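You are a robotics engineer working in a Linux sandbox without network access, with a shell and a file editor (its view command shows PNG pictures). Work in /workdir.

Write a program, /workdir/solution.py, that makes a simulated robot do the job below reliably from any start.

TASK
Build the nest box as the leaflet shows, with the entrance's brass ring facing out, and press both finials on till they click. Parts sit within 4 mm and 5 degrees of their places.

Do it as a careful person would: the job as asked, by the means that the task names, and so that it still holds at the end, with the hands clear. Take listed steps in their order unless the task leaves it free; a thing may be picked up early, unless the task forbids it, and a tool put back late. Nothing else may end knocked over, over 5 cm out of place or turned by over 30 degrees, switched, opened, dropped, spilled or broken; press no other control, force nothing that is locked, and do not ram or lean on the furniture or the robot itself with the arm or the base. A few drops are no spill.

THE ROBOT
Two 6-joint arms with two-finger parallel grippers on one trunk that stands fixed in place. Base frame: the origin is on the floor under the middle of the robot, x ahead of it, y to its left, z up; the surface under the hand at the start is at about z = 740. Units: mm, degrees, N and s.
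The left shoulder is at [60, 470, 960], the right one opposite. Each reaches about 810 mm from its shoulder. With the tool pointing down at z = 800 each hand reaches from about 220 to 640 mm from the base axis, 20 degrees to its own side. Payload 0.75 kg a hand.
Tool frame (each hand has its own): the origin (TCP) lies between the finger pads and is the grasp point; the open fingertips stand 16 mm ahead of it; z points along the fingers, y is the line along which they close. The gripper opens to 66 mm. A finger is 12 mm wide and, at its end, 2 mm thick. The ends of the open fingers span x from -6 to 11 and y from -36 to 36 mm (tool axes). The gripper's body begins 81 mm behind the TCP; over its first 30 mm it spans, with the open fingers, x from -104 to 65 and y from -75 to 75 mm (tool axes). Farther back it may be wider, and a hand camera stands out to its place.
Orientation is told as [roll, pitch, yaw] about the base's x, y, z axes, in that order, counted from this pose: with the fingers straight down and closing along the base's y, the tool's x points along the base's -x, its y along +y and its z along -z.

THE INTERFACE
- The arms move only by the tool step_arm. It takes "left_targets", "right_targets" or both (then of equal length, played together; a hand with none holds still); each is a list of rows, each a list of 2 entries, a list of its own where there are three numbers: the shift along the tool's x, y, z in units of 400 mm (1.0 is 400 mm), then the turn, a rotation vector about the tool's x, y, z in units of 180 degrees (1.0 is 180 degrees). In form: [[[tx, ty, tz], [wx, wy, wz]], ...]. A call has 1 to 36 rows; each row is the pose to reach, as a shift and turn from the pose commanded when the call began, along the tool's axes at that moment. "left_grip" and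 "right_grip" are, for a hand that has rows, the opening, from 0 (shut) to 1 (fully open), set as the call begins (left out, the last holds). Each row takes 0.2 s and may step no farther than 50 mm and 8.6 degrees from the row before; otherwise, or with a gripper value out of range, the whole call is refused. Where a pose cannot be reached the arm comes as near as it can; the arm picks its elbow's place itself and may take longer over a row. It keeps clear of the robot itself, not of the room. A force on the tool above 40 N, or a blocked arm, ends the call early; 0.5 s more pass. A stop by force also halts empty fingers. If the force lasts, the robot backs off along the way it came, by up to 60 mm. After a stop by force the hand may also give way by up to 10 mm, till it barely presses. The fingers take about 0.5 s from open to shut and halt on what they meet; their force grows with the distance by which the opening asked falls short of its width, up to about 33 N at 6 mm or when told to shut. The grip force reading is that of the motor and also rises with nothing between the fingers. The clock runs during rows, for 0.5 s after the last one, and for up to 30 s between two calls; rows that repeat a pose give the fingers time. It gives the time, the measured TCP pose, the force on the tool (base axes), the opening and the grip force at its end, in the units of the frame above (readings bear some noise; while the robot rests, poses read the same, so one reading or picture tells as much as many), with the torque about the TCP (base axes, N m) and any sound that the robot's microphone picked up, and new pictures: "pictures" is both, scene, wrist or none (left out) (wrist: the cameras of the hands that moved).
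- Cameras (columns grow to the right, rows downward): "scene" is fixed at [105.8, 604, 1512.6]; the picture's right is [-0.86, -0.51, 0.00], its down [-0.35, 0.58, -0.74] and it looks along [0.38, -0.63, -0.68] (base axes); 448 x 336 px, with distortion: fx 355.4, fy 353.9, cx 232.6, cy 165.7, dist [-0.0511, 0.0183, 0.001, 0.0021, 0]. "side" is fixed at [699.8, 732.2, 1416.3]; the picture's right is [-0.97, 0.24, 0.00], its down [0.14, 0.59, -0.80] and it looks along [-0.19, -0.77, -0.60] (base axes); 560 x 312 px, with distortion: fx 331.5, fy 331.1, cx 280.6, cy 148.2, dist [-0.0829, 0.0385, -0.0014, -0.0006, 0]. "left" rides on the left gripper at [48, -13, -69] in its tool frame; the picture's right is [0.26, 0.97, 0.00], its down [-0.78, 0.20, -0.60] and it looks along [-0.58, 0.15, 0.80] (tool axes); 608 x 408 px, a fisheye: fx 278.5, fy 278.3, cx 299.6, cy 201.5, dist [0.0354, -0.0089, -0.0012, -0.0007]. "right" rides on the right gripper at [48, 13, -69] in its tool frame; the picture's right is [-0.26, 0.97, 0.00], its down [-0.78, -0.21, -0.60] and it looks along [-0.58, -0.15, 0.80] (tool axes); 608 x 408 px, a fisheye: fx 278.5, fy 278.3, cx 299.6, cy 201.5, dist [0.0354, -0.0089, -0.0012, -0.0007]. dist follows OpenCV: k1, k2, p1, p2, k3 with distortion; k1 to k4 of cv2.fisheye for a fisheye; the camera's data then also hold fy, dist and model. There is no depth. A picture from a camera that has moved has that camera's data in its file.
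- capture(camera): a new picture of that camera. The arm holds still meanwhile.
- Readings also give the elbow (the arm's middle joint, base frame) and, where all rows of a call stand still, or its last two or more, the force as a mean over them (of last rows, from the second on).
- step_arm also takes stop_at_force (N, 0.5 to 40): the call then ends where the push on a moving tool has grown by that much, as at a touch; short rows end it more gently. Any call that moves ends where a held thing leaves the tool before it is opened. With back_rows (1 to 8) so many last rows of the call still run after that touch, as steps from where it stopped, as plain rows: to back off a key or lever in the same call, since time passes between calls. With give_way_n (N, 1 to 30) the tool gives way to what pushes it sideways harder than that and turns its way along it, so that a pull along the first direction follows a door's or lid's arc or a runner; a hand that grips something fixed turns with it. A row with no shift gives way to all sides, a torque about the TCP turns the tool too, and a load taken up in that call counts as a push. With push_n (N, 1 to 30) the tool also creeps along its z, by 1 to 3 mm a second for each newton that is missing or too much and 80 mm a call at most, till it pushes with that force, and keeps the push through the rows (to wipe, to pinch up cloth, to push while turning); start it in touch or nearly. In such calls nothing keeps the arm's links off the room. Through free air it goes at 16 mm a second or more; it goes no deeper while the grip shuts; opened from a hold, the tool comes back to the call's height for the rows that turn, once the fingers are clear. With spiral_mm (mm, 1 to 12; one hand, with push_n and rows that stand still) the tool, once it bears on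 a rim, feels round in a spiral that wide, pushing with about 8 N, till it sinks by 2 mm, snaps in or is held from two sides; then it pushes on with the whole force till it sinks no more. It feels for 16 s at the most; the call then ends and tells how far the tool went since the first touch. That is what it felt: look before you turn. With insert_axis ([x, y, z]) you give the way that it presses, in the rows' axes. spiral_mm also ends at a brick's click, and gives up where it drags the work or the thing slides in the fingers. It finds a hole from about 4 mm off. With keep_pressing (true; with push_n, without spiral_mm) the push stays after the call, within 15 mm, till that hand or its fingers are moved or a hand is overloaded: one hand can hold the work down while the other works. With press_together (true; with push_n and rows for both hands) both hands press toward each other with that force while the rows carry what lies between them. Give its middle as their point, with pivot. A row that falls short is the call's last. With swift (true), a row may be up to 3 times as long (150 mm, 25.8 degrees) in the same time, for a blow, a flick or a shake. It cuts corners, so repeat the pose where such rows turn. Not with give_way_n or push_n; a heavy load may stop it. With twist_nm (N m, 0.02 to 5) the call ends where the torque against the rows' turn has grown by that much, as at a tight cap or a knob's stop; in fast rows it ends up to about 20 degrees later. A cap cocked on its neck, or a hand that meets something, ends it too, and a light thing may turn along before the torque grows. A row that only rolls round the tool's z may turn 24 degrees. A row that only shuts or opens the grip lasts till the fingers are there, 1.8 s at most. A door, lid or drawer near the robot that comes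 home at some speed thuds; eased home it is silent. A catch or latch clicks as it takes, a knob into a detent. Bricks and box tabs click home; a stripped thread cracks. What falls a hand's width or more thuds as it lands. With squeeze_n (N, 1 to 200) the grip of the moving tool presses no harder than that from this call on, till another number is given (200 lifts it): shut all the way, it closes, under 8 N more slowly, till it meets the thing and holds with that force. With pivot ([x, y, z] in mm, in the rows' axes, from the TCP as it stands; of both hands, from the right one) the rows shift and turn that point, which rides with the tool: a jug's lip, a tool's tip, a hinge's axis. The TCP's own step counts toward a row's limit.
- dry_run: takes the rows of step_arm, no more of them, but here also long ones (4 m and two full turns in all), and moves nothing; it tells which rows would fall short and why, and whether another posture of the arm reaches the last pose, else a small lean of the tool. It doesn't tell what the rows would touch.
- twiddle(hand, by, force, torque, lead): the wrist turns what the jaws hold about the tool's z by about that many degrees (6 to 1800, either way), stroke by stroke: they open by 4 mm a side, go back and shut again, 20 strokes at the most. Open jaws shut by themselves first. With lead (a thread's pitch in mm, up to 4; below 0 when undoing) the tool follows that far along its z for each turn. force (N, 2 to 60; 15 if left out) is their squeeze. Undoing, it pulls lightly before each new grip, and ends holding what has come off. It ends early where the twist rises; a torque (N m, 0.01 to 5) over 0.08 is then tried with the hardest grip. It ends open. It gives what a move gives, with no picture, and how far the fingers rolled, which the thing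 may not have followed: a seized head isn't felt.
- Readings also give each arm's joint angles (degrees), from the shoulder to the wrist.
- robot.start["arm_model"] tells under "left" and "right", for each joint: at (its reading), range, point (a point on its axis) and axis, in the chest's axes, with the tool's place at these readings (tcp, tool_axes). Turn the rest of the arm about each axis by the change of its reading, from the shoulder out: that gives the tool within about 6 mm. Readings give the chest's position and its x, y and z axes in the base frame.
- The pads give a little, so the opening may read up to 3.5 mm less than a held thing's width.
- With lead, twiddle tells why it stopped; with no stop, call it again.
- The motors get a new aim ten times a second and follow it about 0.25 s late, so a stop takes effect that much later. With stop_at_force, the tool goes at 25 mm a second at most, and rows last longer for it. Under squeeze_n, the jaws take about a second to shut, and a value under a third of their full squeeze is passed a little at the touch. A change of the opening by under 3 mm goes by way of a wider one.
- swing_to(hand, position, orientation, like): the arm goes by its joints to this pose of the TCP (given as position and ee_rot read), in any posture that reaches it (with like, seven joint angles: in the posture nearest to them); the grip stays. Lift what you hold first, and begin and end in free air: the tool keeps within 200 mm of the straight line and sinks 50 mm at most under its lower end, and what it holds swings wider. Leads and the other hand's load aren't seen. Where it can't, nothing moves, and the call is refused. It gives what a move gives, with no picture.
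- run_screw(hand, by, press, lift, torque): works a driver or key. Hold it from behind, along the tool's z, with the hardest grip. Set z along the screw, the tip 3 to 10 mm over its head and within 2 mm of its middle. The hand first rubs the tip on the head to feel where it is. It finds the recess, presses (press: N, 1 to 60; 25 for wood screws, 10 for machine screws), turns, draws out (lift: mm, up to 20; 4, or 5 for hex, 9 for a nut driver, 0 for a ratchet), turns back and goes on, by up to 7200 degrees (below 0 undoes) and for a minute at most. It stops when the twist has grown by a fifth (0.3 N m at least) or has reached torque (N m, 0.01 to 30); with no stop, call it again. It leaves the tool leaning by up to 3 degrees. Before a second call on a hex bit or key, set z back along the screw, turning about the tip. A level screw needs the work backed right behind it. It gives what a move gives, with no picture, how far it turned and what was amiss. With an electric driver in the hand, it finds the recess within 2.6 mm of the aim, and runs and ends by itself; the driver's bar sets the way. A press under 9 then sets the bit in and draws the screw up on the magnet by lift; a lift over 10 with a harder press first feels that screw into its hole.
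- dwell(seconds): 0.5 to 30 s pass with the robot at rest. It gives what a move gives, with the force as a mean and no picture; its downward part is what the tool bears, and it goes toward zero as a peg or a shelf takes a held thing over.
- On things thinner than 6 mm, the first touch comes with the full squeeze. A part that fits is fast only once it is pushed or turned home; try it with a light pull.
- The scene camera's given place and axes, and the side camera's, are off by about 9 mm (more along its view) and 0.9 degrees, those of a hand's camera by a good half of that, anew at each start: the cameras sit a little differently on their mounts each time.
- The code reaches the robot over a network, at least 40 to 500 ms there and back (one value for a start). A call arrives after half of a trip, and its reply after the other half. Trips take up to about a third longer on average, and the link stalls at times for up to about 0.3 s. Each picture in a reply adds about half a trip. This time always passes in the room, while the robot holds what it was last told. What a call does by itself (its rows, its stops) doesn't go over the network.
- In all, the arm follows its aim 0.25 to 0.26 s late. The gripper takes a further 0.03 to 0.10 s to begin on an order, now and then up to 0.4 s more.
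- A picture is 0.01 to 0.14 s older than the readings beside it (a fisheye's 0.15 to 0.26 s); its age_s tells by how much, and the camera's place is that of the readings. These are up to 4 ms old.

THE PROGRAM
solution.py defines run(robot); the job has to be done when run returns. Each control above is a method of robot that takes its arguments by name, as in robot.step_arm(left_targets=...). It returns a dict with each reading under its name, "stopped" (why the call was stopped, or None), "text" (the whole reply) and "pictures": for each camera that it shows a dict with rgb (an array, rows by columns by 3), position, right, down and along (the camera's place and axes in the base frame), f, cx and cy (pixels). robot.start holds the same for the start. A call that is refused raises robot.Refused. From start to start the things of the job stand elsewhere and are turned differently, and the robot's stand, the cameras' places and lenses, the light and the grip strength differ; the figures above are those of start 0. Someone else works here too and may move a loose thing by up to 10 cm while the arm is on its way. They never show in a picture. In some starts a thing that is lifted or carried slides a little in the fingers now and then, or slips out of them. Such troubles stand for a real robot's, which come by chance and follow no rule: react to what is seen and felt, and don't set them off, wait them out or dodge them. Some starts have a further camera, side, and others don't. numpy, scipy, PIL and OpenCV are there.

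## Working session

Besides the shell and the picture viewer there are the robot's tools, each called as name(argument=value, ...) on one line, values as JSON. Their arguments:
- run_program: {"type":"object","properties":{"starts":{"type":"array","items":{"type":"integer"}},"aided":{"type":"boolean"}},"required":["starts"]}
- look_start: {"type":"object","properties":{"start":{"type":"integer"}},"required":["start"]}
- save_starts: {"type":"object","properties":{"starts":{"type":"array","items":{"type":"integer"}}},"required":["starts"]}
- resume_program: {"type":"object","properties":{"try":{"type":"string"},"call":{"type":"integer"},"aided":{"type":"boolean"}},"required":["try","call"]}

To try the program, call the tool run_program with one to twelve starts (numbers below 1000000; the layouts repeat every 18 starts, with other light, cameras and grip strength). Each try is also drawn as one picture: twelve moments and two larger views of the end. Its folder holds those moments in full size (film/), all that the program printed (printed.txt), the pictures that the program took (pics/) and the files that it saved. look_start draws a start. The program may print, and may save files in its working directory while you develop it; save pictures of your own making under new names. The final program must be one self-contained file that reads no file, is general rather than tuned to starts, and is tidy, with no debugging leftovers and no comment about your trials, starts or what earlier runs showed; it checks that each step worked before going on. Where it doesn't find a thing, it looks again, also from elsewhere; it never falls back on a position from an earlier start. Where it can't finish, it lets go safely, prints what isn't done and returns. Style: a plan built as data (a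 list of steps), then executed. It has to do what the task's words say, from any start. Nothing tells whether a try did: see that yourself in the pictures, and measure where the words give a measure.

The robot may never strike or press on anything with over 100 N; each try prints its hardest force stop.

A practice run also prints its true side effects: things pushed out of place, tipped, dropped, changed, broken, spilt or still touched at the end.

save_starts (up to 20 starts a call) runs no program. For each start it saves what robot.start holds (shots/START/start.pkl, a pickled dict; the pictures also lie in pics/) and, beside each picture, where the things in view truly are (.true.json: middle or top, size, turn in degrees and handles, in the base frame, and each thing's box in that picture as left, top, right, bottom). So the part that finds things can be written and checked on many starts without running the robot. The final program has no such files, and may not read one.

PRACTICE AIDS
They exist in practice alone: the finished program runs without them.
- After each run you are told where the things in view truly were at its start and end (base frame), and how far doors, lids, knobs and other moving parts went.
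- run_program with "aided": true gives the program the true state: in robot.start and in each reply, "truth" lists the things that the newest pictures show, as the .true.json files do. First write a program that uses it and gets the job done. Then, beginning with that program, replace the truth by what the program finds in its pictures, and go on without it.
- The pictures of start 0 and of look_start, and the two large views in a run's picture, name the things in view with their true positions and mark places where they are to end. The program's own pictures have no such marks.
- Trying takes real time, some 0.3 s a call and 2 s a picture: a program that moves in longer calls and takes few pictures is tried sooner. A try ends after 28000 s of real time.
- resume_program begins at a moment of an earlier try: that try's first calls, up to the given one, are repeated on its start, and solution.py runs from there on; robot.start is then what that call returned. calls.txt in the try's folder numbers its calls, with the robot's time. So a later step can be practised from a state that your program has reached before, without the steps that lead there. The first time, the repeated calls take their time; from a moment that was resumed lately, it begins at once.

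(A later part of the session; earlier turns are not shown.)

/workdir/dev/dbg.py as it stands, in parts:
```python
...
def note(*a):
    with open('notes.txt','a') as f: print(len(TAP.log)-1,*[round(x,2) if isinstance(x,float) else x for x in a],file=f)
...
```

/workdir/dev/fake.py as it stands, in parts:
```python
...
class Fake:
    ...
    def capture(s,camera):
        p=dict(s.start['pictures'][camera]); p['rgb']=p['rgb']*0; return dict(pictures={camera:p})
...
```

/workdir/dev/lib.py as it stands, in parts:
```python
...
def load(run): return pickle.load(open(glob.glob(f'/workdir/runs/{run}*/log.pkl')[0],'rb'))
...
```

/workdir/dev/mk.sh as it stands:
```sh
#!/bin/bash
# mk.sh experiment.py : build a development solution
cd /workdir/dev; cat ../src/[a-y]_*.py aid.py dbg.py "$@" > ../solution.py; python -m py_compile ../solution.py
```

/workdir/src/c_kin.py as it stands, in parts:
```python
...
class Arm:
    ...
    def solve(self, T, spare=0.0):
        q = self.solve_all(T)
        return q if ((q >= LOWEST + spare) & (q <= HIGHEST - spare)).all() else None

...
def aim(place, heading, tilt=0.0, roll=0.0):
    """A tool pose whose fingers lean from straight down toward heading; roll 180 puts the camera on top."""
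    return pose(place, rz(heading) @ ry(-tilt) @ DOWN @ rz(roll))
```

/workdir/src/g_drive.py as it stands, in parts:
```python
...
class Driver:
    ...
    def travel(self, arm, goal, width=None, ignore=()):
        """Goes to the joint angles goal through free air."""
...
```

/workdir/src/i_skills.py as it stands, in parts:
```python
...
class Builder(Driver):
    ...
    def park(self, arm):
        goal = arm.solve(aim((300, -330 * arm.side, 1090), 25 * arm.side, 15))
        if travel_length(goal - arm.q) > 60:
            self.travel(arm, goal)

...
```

```bash
cd /workdir; grep -v poor runs/015_start2/notes.txt | awk '$1>330' | grep -v "  hover" | cut -c1-170 | head -120
```

```text
332   tap [  0.7   0.5 134.2] seen [  0.4   0.7 134.    0.3  -0.2   0.2] 0.91 hand [ 0.6  0.  -0.2  0.2  0.3 -0.3] IN
333   in 104.0 103.9 [ -1.   -1.8 103.9  -0.2   0.2  -0. ] [ 2.4 -2.4  7.5]
334   in 74.0 73.3 [-0.8 -0.4 73.3 -0.2  0.2 -0.2] [ 1.  -1.8  6.1]
335   in 44.0 43.5 [-0.6 -0.4 43.5 -0.2  0.1 -0.3] [ 1.6 -2.2  4.8]
336   in 14.0 22.4 [-5.5  2.4 22.5  0.9  0.8  0.5] [ 3.2  1.3 14.8]
337   push 8 [-6.4  1.5 20.6  1.   0.9  0.9] [-0.9  2.9  5.7] 7.3
340   seated 0.84 [-1.7  0.3 19.6  0.6 -1.5  0.8] [ 0.2  0.2  0.6 -0.2  2.8 -0. ]
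349   tap [ -3.2   1.1 137.6] seen [  8.    1.  137.5   0.2  -5.    0.8] 0.94 hand [-0.7  0.1  0.1  0.3  8.2 -0.3] --
357   tap [  0.4   0.3 136.1] seen [  0.9   0.2 135.7   0.   -0.4   0.1] 0.85 hand [-1.3  0.2  0.3  0.4  9.5 -0.3] IN
358   in 105.7 106.1 [  1.4  -1.2 106.1  -0.1   0.   -0. ] [ 1.9 -1.5  6.4]
359   in 75.7 76.2 [ 1.5 -0.5 76.2 -0.1 -0.  -0.3] [ 1.7 -1.2  6. ]
360   in 45.7 46.4 [ 1.2  0.2 46.4 -0.1 -0.1 -0.4] [ 0.6 -3.3  5.5]
361   in 15.7 23.6 [-1.1  2.9 23.6  0.7  0.4  0.2] [-0.1  1.  12.1]
362   push 8 [ 0.1  1.3 22.2  0.5  0.2  0.7] [ 2.  -2.3  9.1] 6.8
365   seated 0.82 [ 1.8  0.3 22.2  0.2 -0.4  0.8] [-1.2  0.1 -0.   0.1 10.  -0.3]
370 observed 0.99 [-0.6  0.4 -0.7] [-0.1 -0.1 -0.4  0.   0.1  0.3]
376   tap [ -2.5   2.7 140.9] seen [ -1.5   1.3 140.2  -0.2   0.4  -0.2] 0.95 hand [-1.6  0.   0.  -0.2  9.9  0. ] --
383   tap [ -3.8   3.2 140.8] seen [ -3.5   2.  140.7  -0.    0.5  -0.1] 0.92 hand [-1.6 -0.1 -0.4 -0.1  9.9  0. ] --
390   tap [ -0.1   1.1 136.3] seen [  0.8   0.6 135.4  -0.1  -0.6  -0.1] 0.73 hand [-1.8 -0.1 -0.5  0.1 10.5  0. ] IN
391   in 105.4 106.4 [  0.4   0.6 106.4   0.2  -0.1  -0. ] [ 2.2 -0.8  6.1]
392   in 75.4 76.8 [ 0.3  0.5 76.8  0.  -0.   0.2] [ 1.4 -2.1  5.5]
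393   in 45.4 46.2 [ 1.   0.3 46.2 -0.  -0.1  0. ] [ 2.4 -2.2  6.2]
394   in 15.4 17.1 [ 0.1  1.7 17.1  0.  -0.1 -0.3] [ 0.4 -1.7  5.6]
395   in -1.0 0.8 [ 0.4  1.6  0.8  0.1 -0.1 -0.2] [ 2.3 -1.8  7.5]
396   push 8 [-0.1  1.   0.6 -0.   0.1 -0.1] [-1.3  4.5  5.8] 6.8
399   seated 1.0 [ 0.2  1.3 -0.7  0.5 -0.4  0.3] [-2.   0.5  0.7  0.6 10.8 -0.5]
402 DONE 0.97 [-0.8  1.3 -0.8  0.5  0.   0.2]
402 KEPT k7 time 803.4
402 FIT entrance 0.2 left [459.9 305.2 817. ] z [ 0.2  0.  -1. ] [  1.3   0.  127.4]
408 at grip 1.91 1.2
409 at grip 0.36 0.22
410 width 7.4 20.3
412 lifted 7.4 0.6 [-1.8  0.5 -1.2  1.   0.4 -0.4]
414 carried 0.84 [-1.4  0.4 -1.5  1.1 -0.2 -0.5] [ 57.5  20.3  66.4   6.4  82.6 -32. ]
416 observed 0.94 [ 0.3  0.7 -0.7] [-0.  -0.3 -0.2 -0.1  0.   0.2]
422   tap [ -0.4  -0.  134.7] seen [ -0.8  -0.8 132.7  -0.2   0.3  -0.2] 0.93 hand [-1.4  0.3 -1.7  0.9 -0.5 -0.3] IN
423   in 102.7 103.0 [  0.3  -0.2 103.    0.1  -0.    0.1] [ 1.6 -1.4  6.1]
424   in 72.7 72.9 [-0.2 -0.5 72.9  0.1 -0.  -0.2] [ 1.6 -2.4  5.6]
425   in 42.7 43.8 [ 0.6 -0.3 43.8  0.1 -0.  -0.4] [ 1.  -2.4  6.3]
426   in 12.7 13.9 [ 0.   0.3 13.9  0.3 -0.2  0.1] [ 0.9 -2.2  6.8]
427   in -1.0 -0.3 [ 0.   0.1 -0.3  0.2 -0.2 -0.2] [ 1.6 -3.4  5.6]
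428   push 8 [ 0.4  1.  -0.6  0.4 -0.3 -0.1] [ 1.7 -4.5  8.3] 7.4
431   seated 0.96 [-1.3 -0.6 -0.6 -0.4  0.7 -0.1] [-1.8  0.5 -1.6  2.   0.5 -0.6]
434 DONE 0.87 [-0.8 -0.1  0.3 -0.2  0.4 -0.1]
434 KEPT k8 time 869.4
434 FIT perch 0.4 right [ 434.7 -165.5  746.6] z [ 0.2 -0.1 -1. ] [-18.    0.   12.5]
440   ! stopped in row 6 (right hand): the force on the tool passed its limit at 40 N (the readings are from after the stop); the commanded pose is now the measured one {
440 at grip 8.32 -26.34
441 at grip 1.83 1.24
442 at grip 0.79 1.41
443 width 20.6 20.6
445 lifted 20.6 0.18 [ 0.   0.  -1.4  0.   0.4  0. ]
447 carried 0.17 [ 0.   0.  -1.4  0.   0.4  0. ] [ 73.7  42.7  69.7 -14.   64.3  79.1]
449 observed 0.28 [ 0.5 -0.7 -0.5] [0.1 0.6 0.4 0.  0.  0. ]
455   tap [-10.4   0.4   0. ] seen [-2.1  0.4  0.   0.2 -5.5 -1.1] 0.76 hand [-7.7  0.4  2.   0.1 -5.4  0.9] IN
456   in -1.0 -1.9 [ 1.9 -0.3 -0.1  0.1 -0.   0. ] [ -9.4 -22.8   1.1]
457   push 3 [ 5.1 -0.3  0.3  0.2 -0.2 -0.1] [0.9 2.  0.2] 20.6
458   push 6 [ 9.5 -0.3  2.1  0.5 -0.6 -0.1] [ -8.6 -17.2  -2.8] 20.6
461   seated 0.59 [4.6 0.1 4.  0.3 0.6 0.9] [-2.9  0.3 -1.   0.  -4.1 -0.2]
464 DONE 0.15 [4.7 0.8 4.4 0.3 0.6 0.9]
464 KEPT k9 time 929.3
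464 FIT gable 8.0 right [ 540.8 -165.   791.5] z [ 0.   0.4 -0.9] [ 0.5  0.  50.5]
469 at grip 0.62 0.91
470 width 23.3 19.7
472 lifted 23.3 0.96 [ 0.   0.2 -1.3 -0.4 -0.2 -0.2]
474 carried 0.98 [ 0.   0.2 -1.2 -0.4 -0.  -0.2] [ 49.2  49.   30.1  16.4  82.4 -41.2]
477 observed 0.8 [ 0.4 -0.7 -0.6] [ 0.1 -0.3 -0.3 -0.1  0.   0. ]
478   ! stopped in row 3 (right hand): the force on the tool passed its limit at 40 N (the readings are from after the stop); the commanded pose is now the measured one {
483   tap [1.8 0.9 3.7] seen [1.3 1.1 3.6 0.4 0.1 0.6] 0.83 hand [-0.2  0.2 -1.1 -0.4 -0.1 -0.1] IN
484   in -1.0 0.5 [ 2.4  0.6  0.5  0.2 -0.2  0.1] [23.1 24.8  7.4]
485   push 8 [0.7 1.1 0.2 0.3 0.1 0.2] [-19.2 -21.4   1.3] 23.3
488   seated 0.72 [ 0.5  0.   2.3 -0.  -0.4  0.2] [-0.2 -0.  -1.2 -0.2 -0.6 -0.2]
491   ! stopped in row 4 (right hand): the force on the tool passed its limit at 40 N (the readings are from after the stop); the commanded pose is now the measured one {
497   tap [-0.4  0.1  0.3] seen [-0.2  0.1  0.3  0.2 -0.1 -0. ] 0.84 hand [ 0.1  0.  -1.3  0.  -0.6 -0. ] IN
498   in -1.0 -0.1 [ 1.7 -1.3 -0.1 -0.2 -0.6 -0.2] [13.5 14.1 20.5]
499   push 8 [ 0.2 -1.1 -0.5 -0.  -0.4 -0.3] [-16.6 -18.2   8.5] 23.3
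502   seated 0.8 [ 0.4 -1.4  0.4  0.5  0.1 -0.5] [ 0.  -0.1 -1.8 -0.5  0.   0.4]
505 DONE 0.95 [ 0.7 -0.7  0.8 -0.1 -0.3  0.5]
505 KEPT k10 time 1003.2
505 FIT gable 0.9 right [ 486.2 -156.7  791.5] z [-0.   0.4 -0.9] [ 0.5  0.  50.5]
510 at grip 3.97 -2.87
511 at grip 0.64 -0.52
512 width 23.2 19.9
514 lifted 23.2 0.97 [ 0.3  0.3 -0.8 -0.4 -0.5 -0.2]
516 carried 0.99 [ 0.3  0.2 -0.7 -0.5 -0.2 -0.1] [ 59.   29.   66.4  14.4  64.7 -35.1]
519 observed 0.89 [ 0.7 -0.4 -0.6] [ 0.1 -0.3 -0.1 -0.1  0.   0.1]
525   tap [-0.   0.3  4.7] seen [ 0.   0.1  4.3  0.1 -0.1  0.2] 0.96 hand [ 0.   0.1 -0.5 -0.4 -0.5 -0.2] IN
526   in -1.0 0.8 [ 1.   0.2  0.8 -0.  -0.4  0.2] [2.4 4.1 8.4]
527   push 8 [ 1.3  0.1  0.8 -0.  -0.5  0.2] [-0.6  0.5  8.4] 23.2
530   seated 0.89 [ 0.2  0.1  0.9  0.2 -0.1 -0. ] [ 0.3  0.1 -0.8 -0.4 -0.2 -0.1]
533 DONE 0.85 [-0.4  0.2  0.7  0.3  0.3  0.2]
533 KEPT k11 time 1065.8
533 FIT roof 0.5 right [ 490.3 -285.1  803. ] z [-0. -0. -1.] [  3.   0. 106.]
539 at grip 0.36 0.35
540 width 9.8 19.9
542 lifted 9.8 0.99 [ 0.1 -0.  -0.8 -1.4  0.3  0. ]
544 carried 1.0 [ 0.  -0.1 -0.5 -0.4  0.2  0.1] [52.5 35.  61.3 34.3 51.7 37.5]
546 observed 0.97 [ 0.1 -1.   0.1] [ 1.5  0.2  0.2  0.  -0.2  0.5]
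552   tap [-0.7 11.   0. ] seen [-0.7 11.2 -1.1 -0.  -0.1 -0.5] 0.9 hand [ 1.  -0.2  0.3 -0.3 -0.8  0.1] IN
553   in -1.0 -0.6 [-0.7 -0.5  0.   0.   0.3 -0. ] [16.8 21.  -2. ]
554   push 8 [-1.6 -1.3 -0.4  0.   0.4 -0.1] [ 6.6 10.3  6.9] 9.8
557   seated 0.91 [-1.9 -0.6 -0.5 -0.2  0.7 -0.1] [ 1.1 -0.1  0.1 -0.3 -0.7  0. ]
560 DONE 0.91 [-1.5  0.3 -0.7  0.2  1.   0.1]
560 KEPT k12 time 1120.4
560 FIT roof 9.3 right [ 490.3 -335.   802.7] z [ 0.8 -0.  -0.6] [-87.2   0.   57.3]
561 TROUBLE no free way for the right arm
561 KEPT k13 time 1127.7
561 MOVE ridge right 0.06 [-3.  0. 22.] [ 321.3 -170.4  751. ] [ 370. -150.] 0.0
565 at grip 1.73 -0.15
566 at grip 0.88 1.24
567 width 45.1 20.2
569 lifted 45.1 0.78 [-0.1 -0.1 -1.6  0.1 -0.7  0. ]
573 down [-1.6 -0.6 -0.  -0.3  0.2  0.1]
576 MOVED 0.86 [-0.6 -1.1 -1.5 -0.4 -0.   0.2]
576 FIT ridge 3.9 right [ 370.6 -148.9  751. ] z [ 0.7 -0.  -0.7] [-3.9  0.  21.6]
581 at grip 0.33 0.73
582 width 44.7 19.6
584 lifted 44.7 0.7 [-1.  -0.  -0.6 -0.  -0.1 -0.2]
586 carried 0.65 [-0.6  0.1 -0.9  0.1  0.1 -0.2] [ 72.7  38.1  49.7 -43.5  79.4  74.4]
588 observed 0.73 [-0.3 -0.8 -0.6] [0.  0.4 0.3 0.  0.1 0.3]
```

```bash
cd /workdir; ls runs/015_start2/film; ls runs/015_start2/*.png 2>/dev/null | head; ls v | head -50; cat layouts.txt | head -30
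```

```text
00_0s.png
01_51s.png
02_87s.png
03_128s.png
04_197s.png
05_284s.png
06_408s.png
07_569s.png
08_793s.png
09_943s.png
10_1104s.png
11_1295s.png
runs/015_start2/film.png
all_scene.png
all_side.png
left.png
m.png
m2.png
m3.png
right.png
scene.png
side.png
== 0 ['side', 'scene', 'right', 'left']
   entrance wall  [510, 255, 817] 0 0 [95.0, 8.0, 139.0] 
   grooved post   [427, 165, 828] -90 0 [28.0, 28.0, 168.0] 
   grooved post   [493, 165, 828] 90 0 [28.0, 28.0, 168.0] 
   grooved post   [558, 165, 828] 0 0 [28.0, 28.0, 168.0] 
   grooved post   [622, 165, 828] -90 0 [28.0, 28.0, 168.0] 
   mortised floor [560, 15, 749] -86 0 [160.0, 160.0, 18.0] 
   pine gable     [545, -169, 791] -86 0 [140.0, 24.0, 103.0] 
   pine gable     [624, -224, 791] -83 0 [140.0, 24.0, 103.0] 
   plain wall     [510, 305, 817] 0 0 [95.0, 8.0, 139.0] 
   plain wall     [510, 355, 817] 0 0 [95.0, 8.0, 139.0] 
   plain wall     [510, 405, 817] 0 0 [95.0, 8.0, 139.0] 
   red finial     [677, -300, 756] -51 0 [24.0, 23.0, 33.0] 
   teal roof boar [540, -385, 803] -3 90 [110.0, 176.0, 10.0] 
   teal roof boar [540, -335, 803] -3 90 [110.0, 176.0, 10.0] 
   walnut perch   [410, -64, 746] -82 90 [14.0, 14.0, 50.0] 
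   white ridge ba [405, -160, 751] -171 0 [176.0, 46.0, 22.0] 
== 1 ['side', 'scene', 'right', 'left']
   entrance wall  [410, 355, 817] 0 0 [95.0, 8.0, 139.0] 
   grooved post   [327, 265, 828] -90 0 [28.0, 28.0, 168.0] 
   grooved post   [393, 265, 828] 90 0 [28.0, 28.0, 168.0] 
   grooved post   [458, 265, 828] 0 0 [28.0, 28.0, 168.0] 
   grooved post   [522, 265, 828] -90 0 [28.0, 28.0, 168.0] 
   mortised floor [530, 131, 749] -89 0 [160.0, 160.0, 18.0] 
   pine gable     [471, -113, 791] -89 0 [140.0, 24.0, 103.0] 
   pine gable     [564, -104, 791] -66 0 [140.0, 24.0, 103.0] 
   plain wall     [410, 405, 817] 0 0 [95.0, 8.0, 139.0] 
   plain wall     [410, 455, 817] 0 0 [95.0, 8.0, 139.0] 
   plain wall     [410, 505, 817] 0 0 [95.0, 8.0, 139.0] 
   red finial     [290, 27, 756] 86 0 [24.0, 23.0, 33.0] 
```

View /workdir/runs/015_start2/film.png

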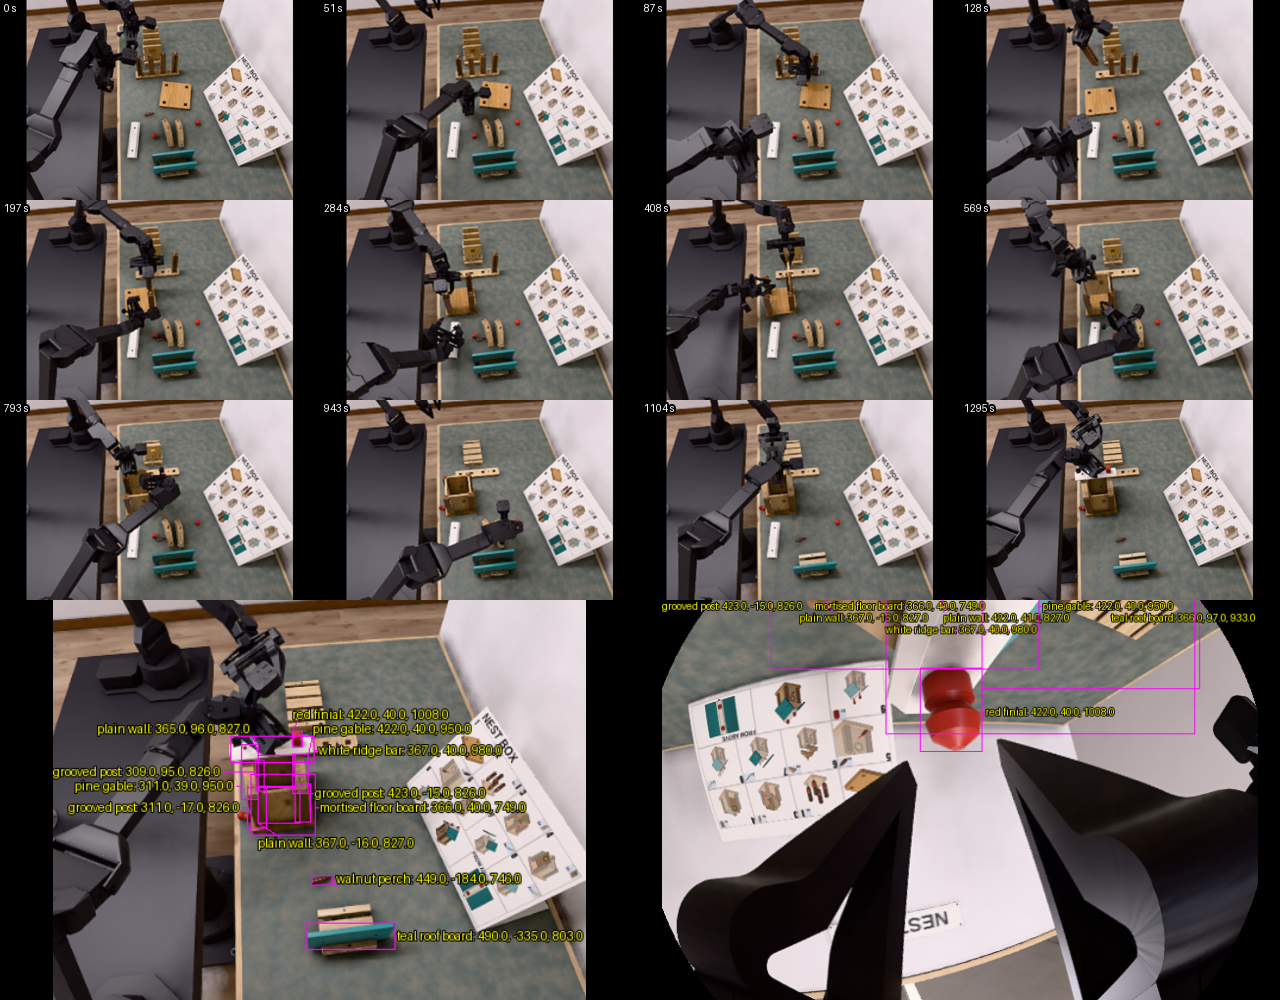

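```bash
cd /workdir; grep -v poor runs/015_start2/notes.txt | awk '$1>588' | cut -c1-170 | head -60; python - <<'E'
import pickle
L=pickle.load(open('/workdir/runs/015_start2/log.pkl','rb'))
print(L[478][2]['text'][:1500]); print({k:v for k,v in L[478][2].items() if k not in('text','pictures','truth')})
E
```

```text
591   hover 0 [-0.9  0.4 35.5] seen [-0.5  0.4 36.1 -0.3 -0.4 -0.2] 0.72
594   tap [-0.2 -0.9 27.6] seen [-0.1 -0.6 27.   0.4 -0.1 -0.1] 0.69 hand [-0.9  0.3 -0.4  0.1  0.1 -0.2] IN
595   in -1.0 2.1 [ 0.5 -0.3  2.1  0.7 -0.5  0.1] [-1.4 -1.9  4.7]
596   push 8 [ 0.7 -0.3  1.7  0.9 -0.9  0.1] [ 5.  21.1 13.1] 44.7
599   seated 0.66 [ 0.2 -0.4  2.3  1.2 -1.2  0. ] [-0.9 -0.  -0.7 -0.1 -0.1  0.1]
604   hover 1 [ 0.5  0.9 38.8] seen [ 0.6  0.9 39.   0.1 -0.4  0.2] 0.72
607   tap [-0.9  1.  27.8] seen [-0.9  1.2 27.5  0.3  0.1  0.2] 0.71 hand [-0.9  0.1 -0.6  0.1 -0.1 -0.1] IN
608   in -1.0 2.1 [ 0.2  0.8  2.1  0.4 -0.3  0.1] [0.6 4.9 7.1]
609   push 8 [ 0.   0.7  1.6  0.4 -0.3  0. ] [ 3.3 11.5 10.4] 44.7
612   seated 0.63 [ 0.   0.5  1.8  0.6 -0.4  0.1] [-0.9 -0.1 -0.7 -0.1 -0.1  0.1]
615 DONE 0.47 [ 0.5  0.9  2.   0.6 -0.3  0.3]
615 KEPT k14 time 1234.4
615 FIT finial 5.7 right [ 641.6 -120.2  756.5] z [ 0.4  0.6 -0.7] [-1.8 -3.1 20.8]
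621 at grip 0.05 0.97
622 width 20.8 20.1
624 lifted 20.8 0.71 [-1.1 -0.2 -0.7 -0.1 -0.3  0.1]
626 carried 0.68 [-0.9 -0.1 -0.8 -0.3 -0.8  0.3] [ 61.3  28.4  64.1 -27.1  51.   41.2]
628 observed 0.5 [ 0.4 -0.7 -0.6] [0.5 0.6 0.2 0.  0.  0. ]
631   hover 0 [ 0.2  0.6 16.4] seen [-0.6  0.2 16.2 -0.1  0.1  0.1] 0.63
634   tap [-0.2 -0.6  5.5] seen [ 0.8  0.2  6.2  0.  -0.4  0.5] 0.26 hand [-0.9 -0.2 -0.8 -0.5 -0.8  0.1] IN
635   in -1.0 1.9 [ 0.6 -0.1  1.9  0.2 -0.8 -0.2] [2.3 4.1 8.1]
636   ! None {'heard': 'snap'}
636   push 8 [ 0.8  0.2  0.5  0.2 -1.  -0.1] [3.4 6.4 9.1] 20.8
637   push 14 [ 1.   0.2  0.4  0.2 -1.3 -0.3] [ 7.6 13.6 15.9] 20.8
638   push 20 [ 1.1  0.2  0.2  0.3 -1.4 -0.4] [ 6.  11.3 14.5] 20.8
639   push 28 [ 0.2 -0.6 -0.9  0.1 -1.3 -0.6] [ 3.   6.3 14.5] 20.7
642   seated 0.44 [ 1.  -0.1  0.1  0.1 -1.7 -1.1] [-2.1 -0.3 -2.2  0.  -0.7  0.2]
645 DONE 0.88 [ 1.4  0.6  0.5 -0.1 -1.1 -1. ]
645 KEPT k15 time 1295.3
645 KEPT last time 1295.3
time: 968.0
left_position: [379.6, 152.9, 979.5]
left_ee_rot: [-62.8, 58.6, 44.9]
left_force: [0.0, -0.8, -0.2]
left_wrist_torque: [0.02, 0.03, 0.16]
left_gripper_width: 66.0
left_finger_force: 0.0
left_joint angles: [28.6, 5.3, 0.0, 133.5, 122.7, 48.2, 6.2]
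left_elbow: [138.5, 425.7, 1253.5]
right_position: [425.2, 33.5, 986.1]
right_ee_rot: [0.8, -25.1, 90.6]
right_force: [-21.8, -25.7, -8.8]
right_wrist_torque: [0.26, -0.11, -0.03]
right_gripper_width: 23.3
right_finger_force: 20.3
right_joint angles: [48.6, 47.9, 0.0, 32.6, 17.3, 81.4, -42.1]
right_elbow: [233.5, -273.8, 1114.2]
right joints allow a turn about the tool's z of: [210.0, -130.0]
chest position: [0.0, 0.2, 960.1]
chest axes: [[1.0, 0.0, 0.0], [0.0, 1.0, 0.0], [0.0, 0.0, 1.0]]
stops so far: 3, the hardest at 40 N
stopped in row 3 (right hand): the force on the tool passed its limit at 40 N (the readings are from after the stop); the commanded pose is now the measured one
{'stopped': 'stopped in row 3 (right hand): the force on the tool passed its limit at 40 N (the readings are from after the stop); the commanded pose is now the measured one', 'time': 968.0, 'left_position': [379.6, 152.9, 979.5], 'left_ee_rot': [-62.8, 58.6, 44.9], 'left_force': [0.0, -0.8, -0.2], 'left_wrist_torque': [0.02, 0.03, 0.16], 'left_gripper_width': 66.0, 'left_finger_force': 0.0, 'left_joint angles': [28.6, 5.3, 0.0, 133.5, 122.7, 48.2, 6.2], 'left_elbow': [138.5, 425.7, 1253.5], 'right_position': [425.2, 33.5, 986.1], 'right_ee_rot': [0.8, -25.1, 90.6], 'right_force': [-21.8, -25.7, -8.8], 'right_wrist_torque': [0.26, -0.11, -0.03], 'right_gripper_width': 23.3, 'right_finger_force': 20.3, 'right_joint angles': [48.6, 47.9, 0.0, 32.6, 17.3, 81.4, -42.1], 'right_elbow': [233.5, -273.8, 1114.2], "right joints allow a turn about the tool's z of": [210.0, -130.0], 'chest position': [0.0, 0.2, 960.1], 'chest axes': [[1.0, 0.0, 0.0], [0.0, 1.0, 0.0], [0.0, 0.0, 1.0]], 'stops so far': '3, the hardest at 40 N', 'stopped in row 3 (right hand)': 'the force on the tool passed its limit at 40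 N (the readings are from after the stop); the commanded pose is now the measured one'}
```

```bash
cd /workdir/dev; pip list 2>/dev/null | head -30; cat > e10.py <<'E'
def experiment(d):
    w=d.world; L,R=w.arms
    for a in w.arms: d.park(a)
    for a in w.arms:
        s=a.side
        for T in (aim((280,-270*s,1070),10*s,-12), aim((370,-90*s,1040),50*s,35,160*s),aim((540,-130*s,1030),35*s,45,160*s),aim((670,-300*s,1030),15*s,45,160*s)):
            q=a.solve(T); note(a.name,q)
            d.travel(a,q); d.robot.capture(camera=a.name)
        d.park(a)
E
./mk.sh e10.py; rm -rf /tmp/fk; python fake.py 0; cat /tmp/fk/start0/notes.txt
```

```text
real 0 cpu 2
2 left [ 38.5  -5.1  94.8   5.8 100.8  29. ]
4 left [ 51.    3.9  96.   -0.8  45.1 161.4]
6 left [ 35.4  18.5  82.   -0.5  34.6 160.7]
8 left [ 15.7  27.8  67.1  -0.8  40.  161.1]
12 right [ 38.5  -5.1  94.8   5.8 100.8  29. ]
14 right [ 51.    3.9  96.   -0.8  45.1 161.4]
16 right [ 35.4  18.5  82.   -0.5  34.6 160.7]
18 right [ 15.7  27.8  67.1  -0.8  40.  161.1]
22 KEPT last time 56.4
```

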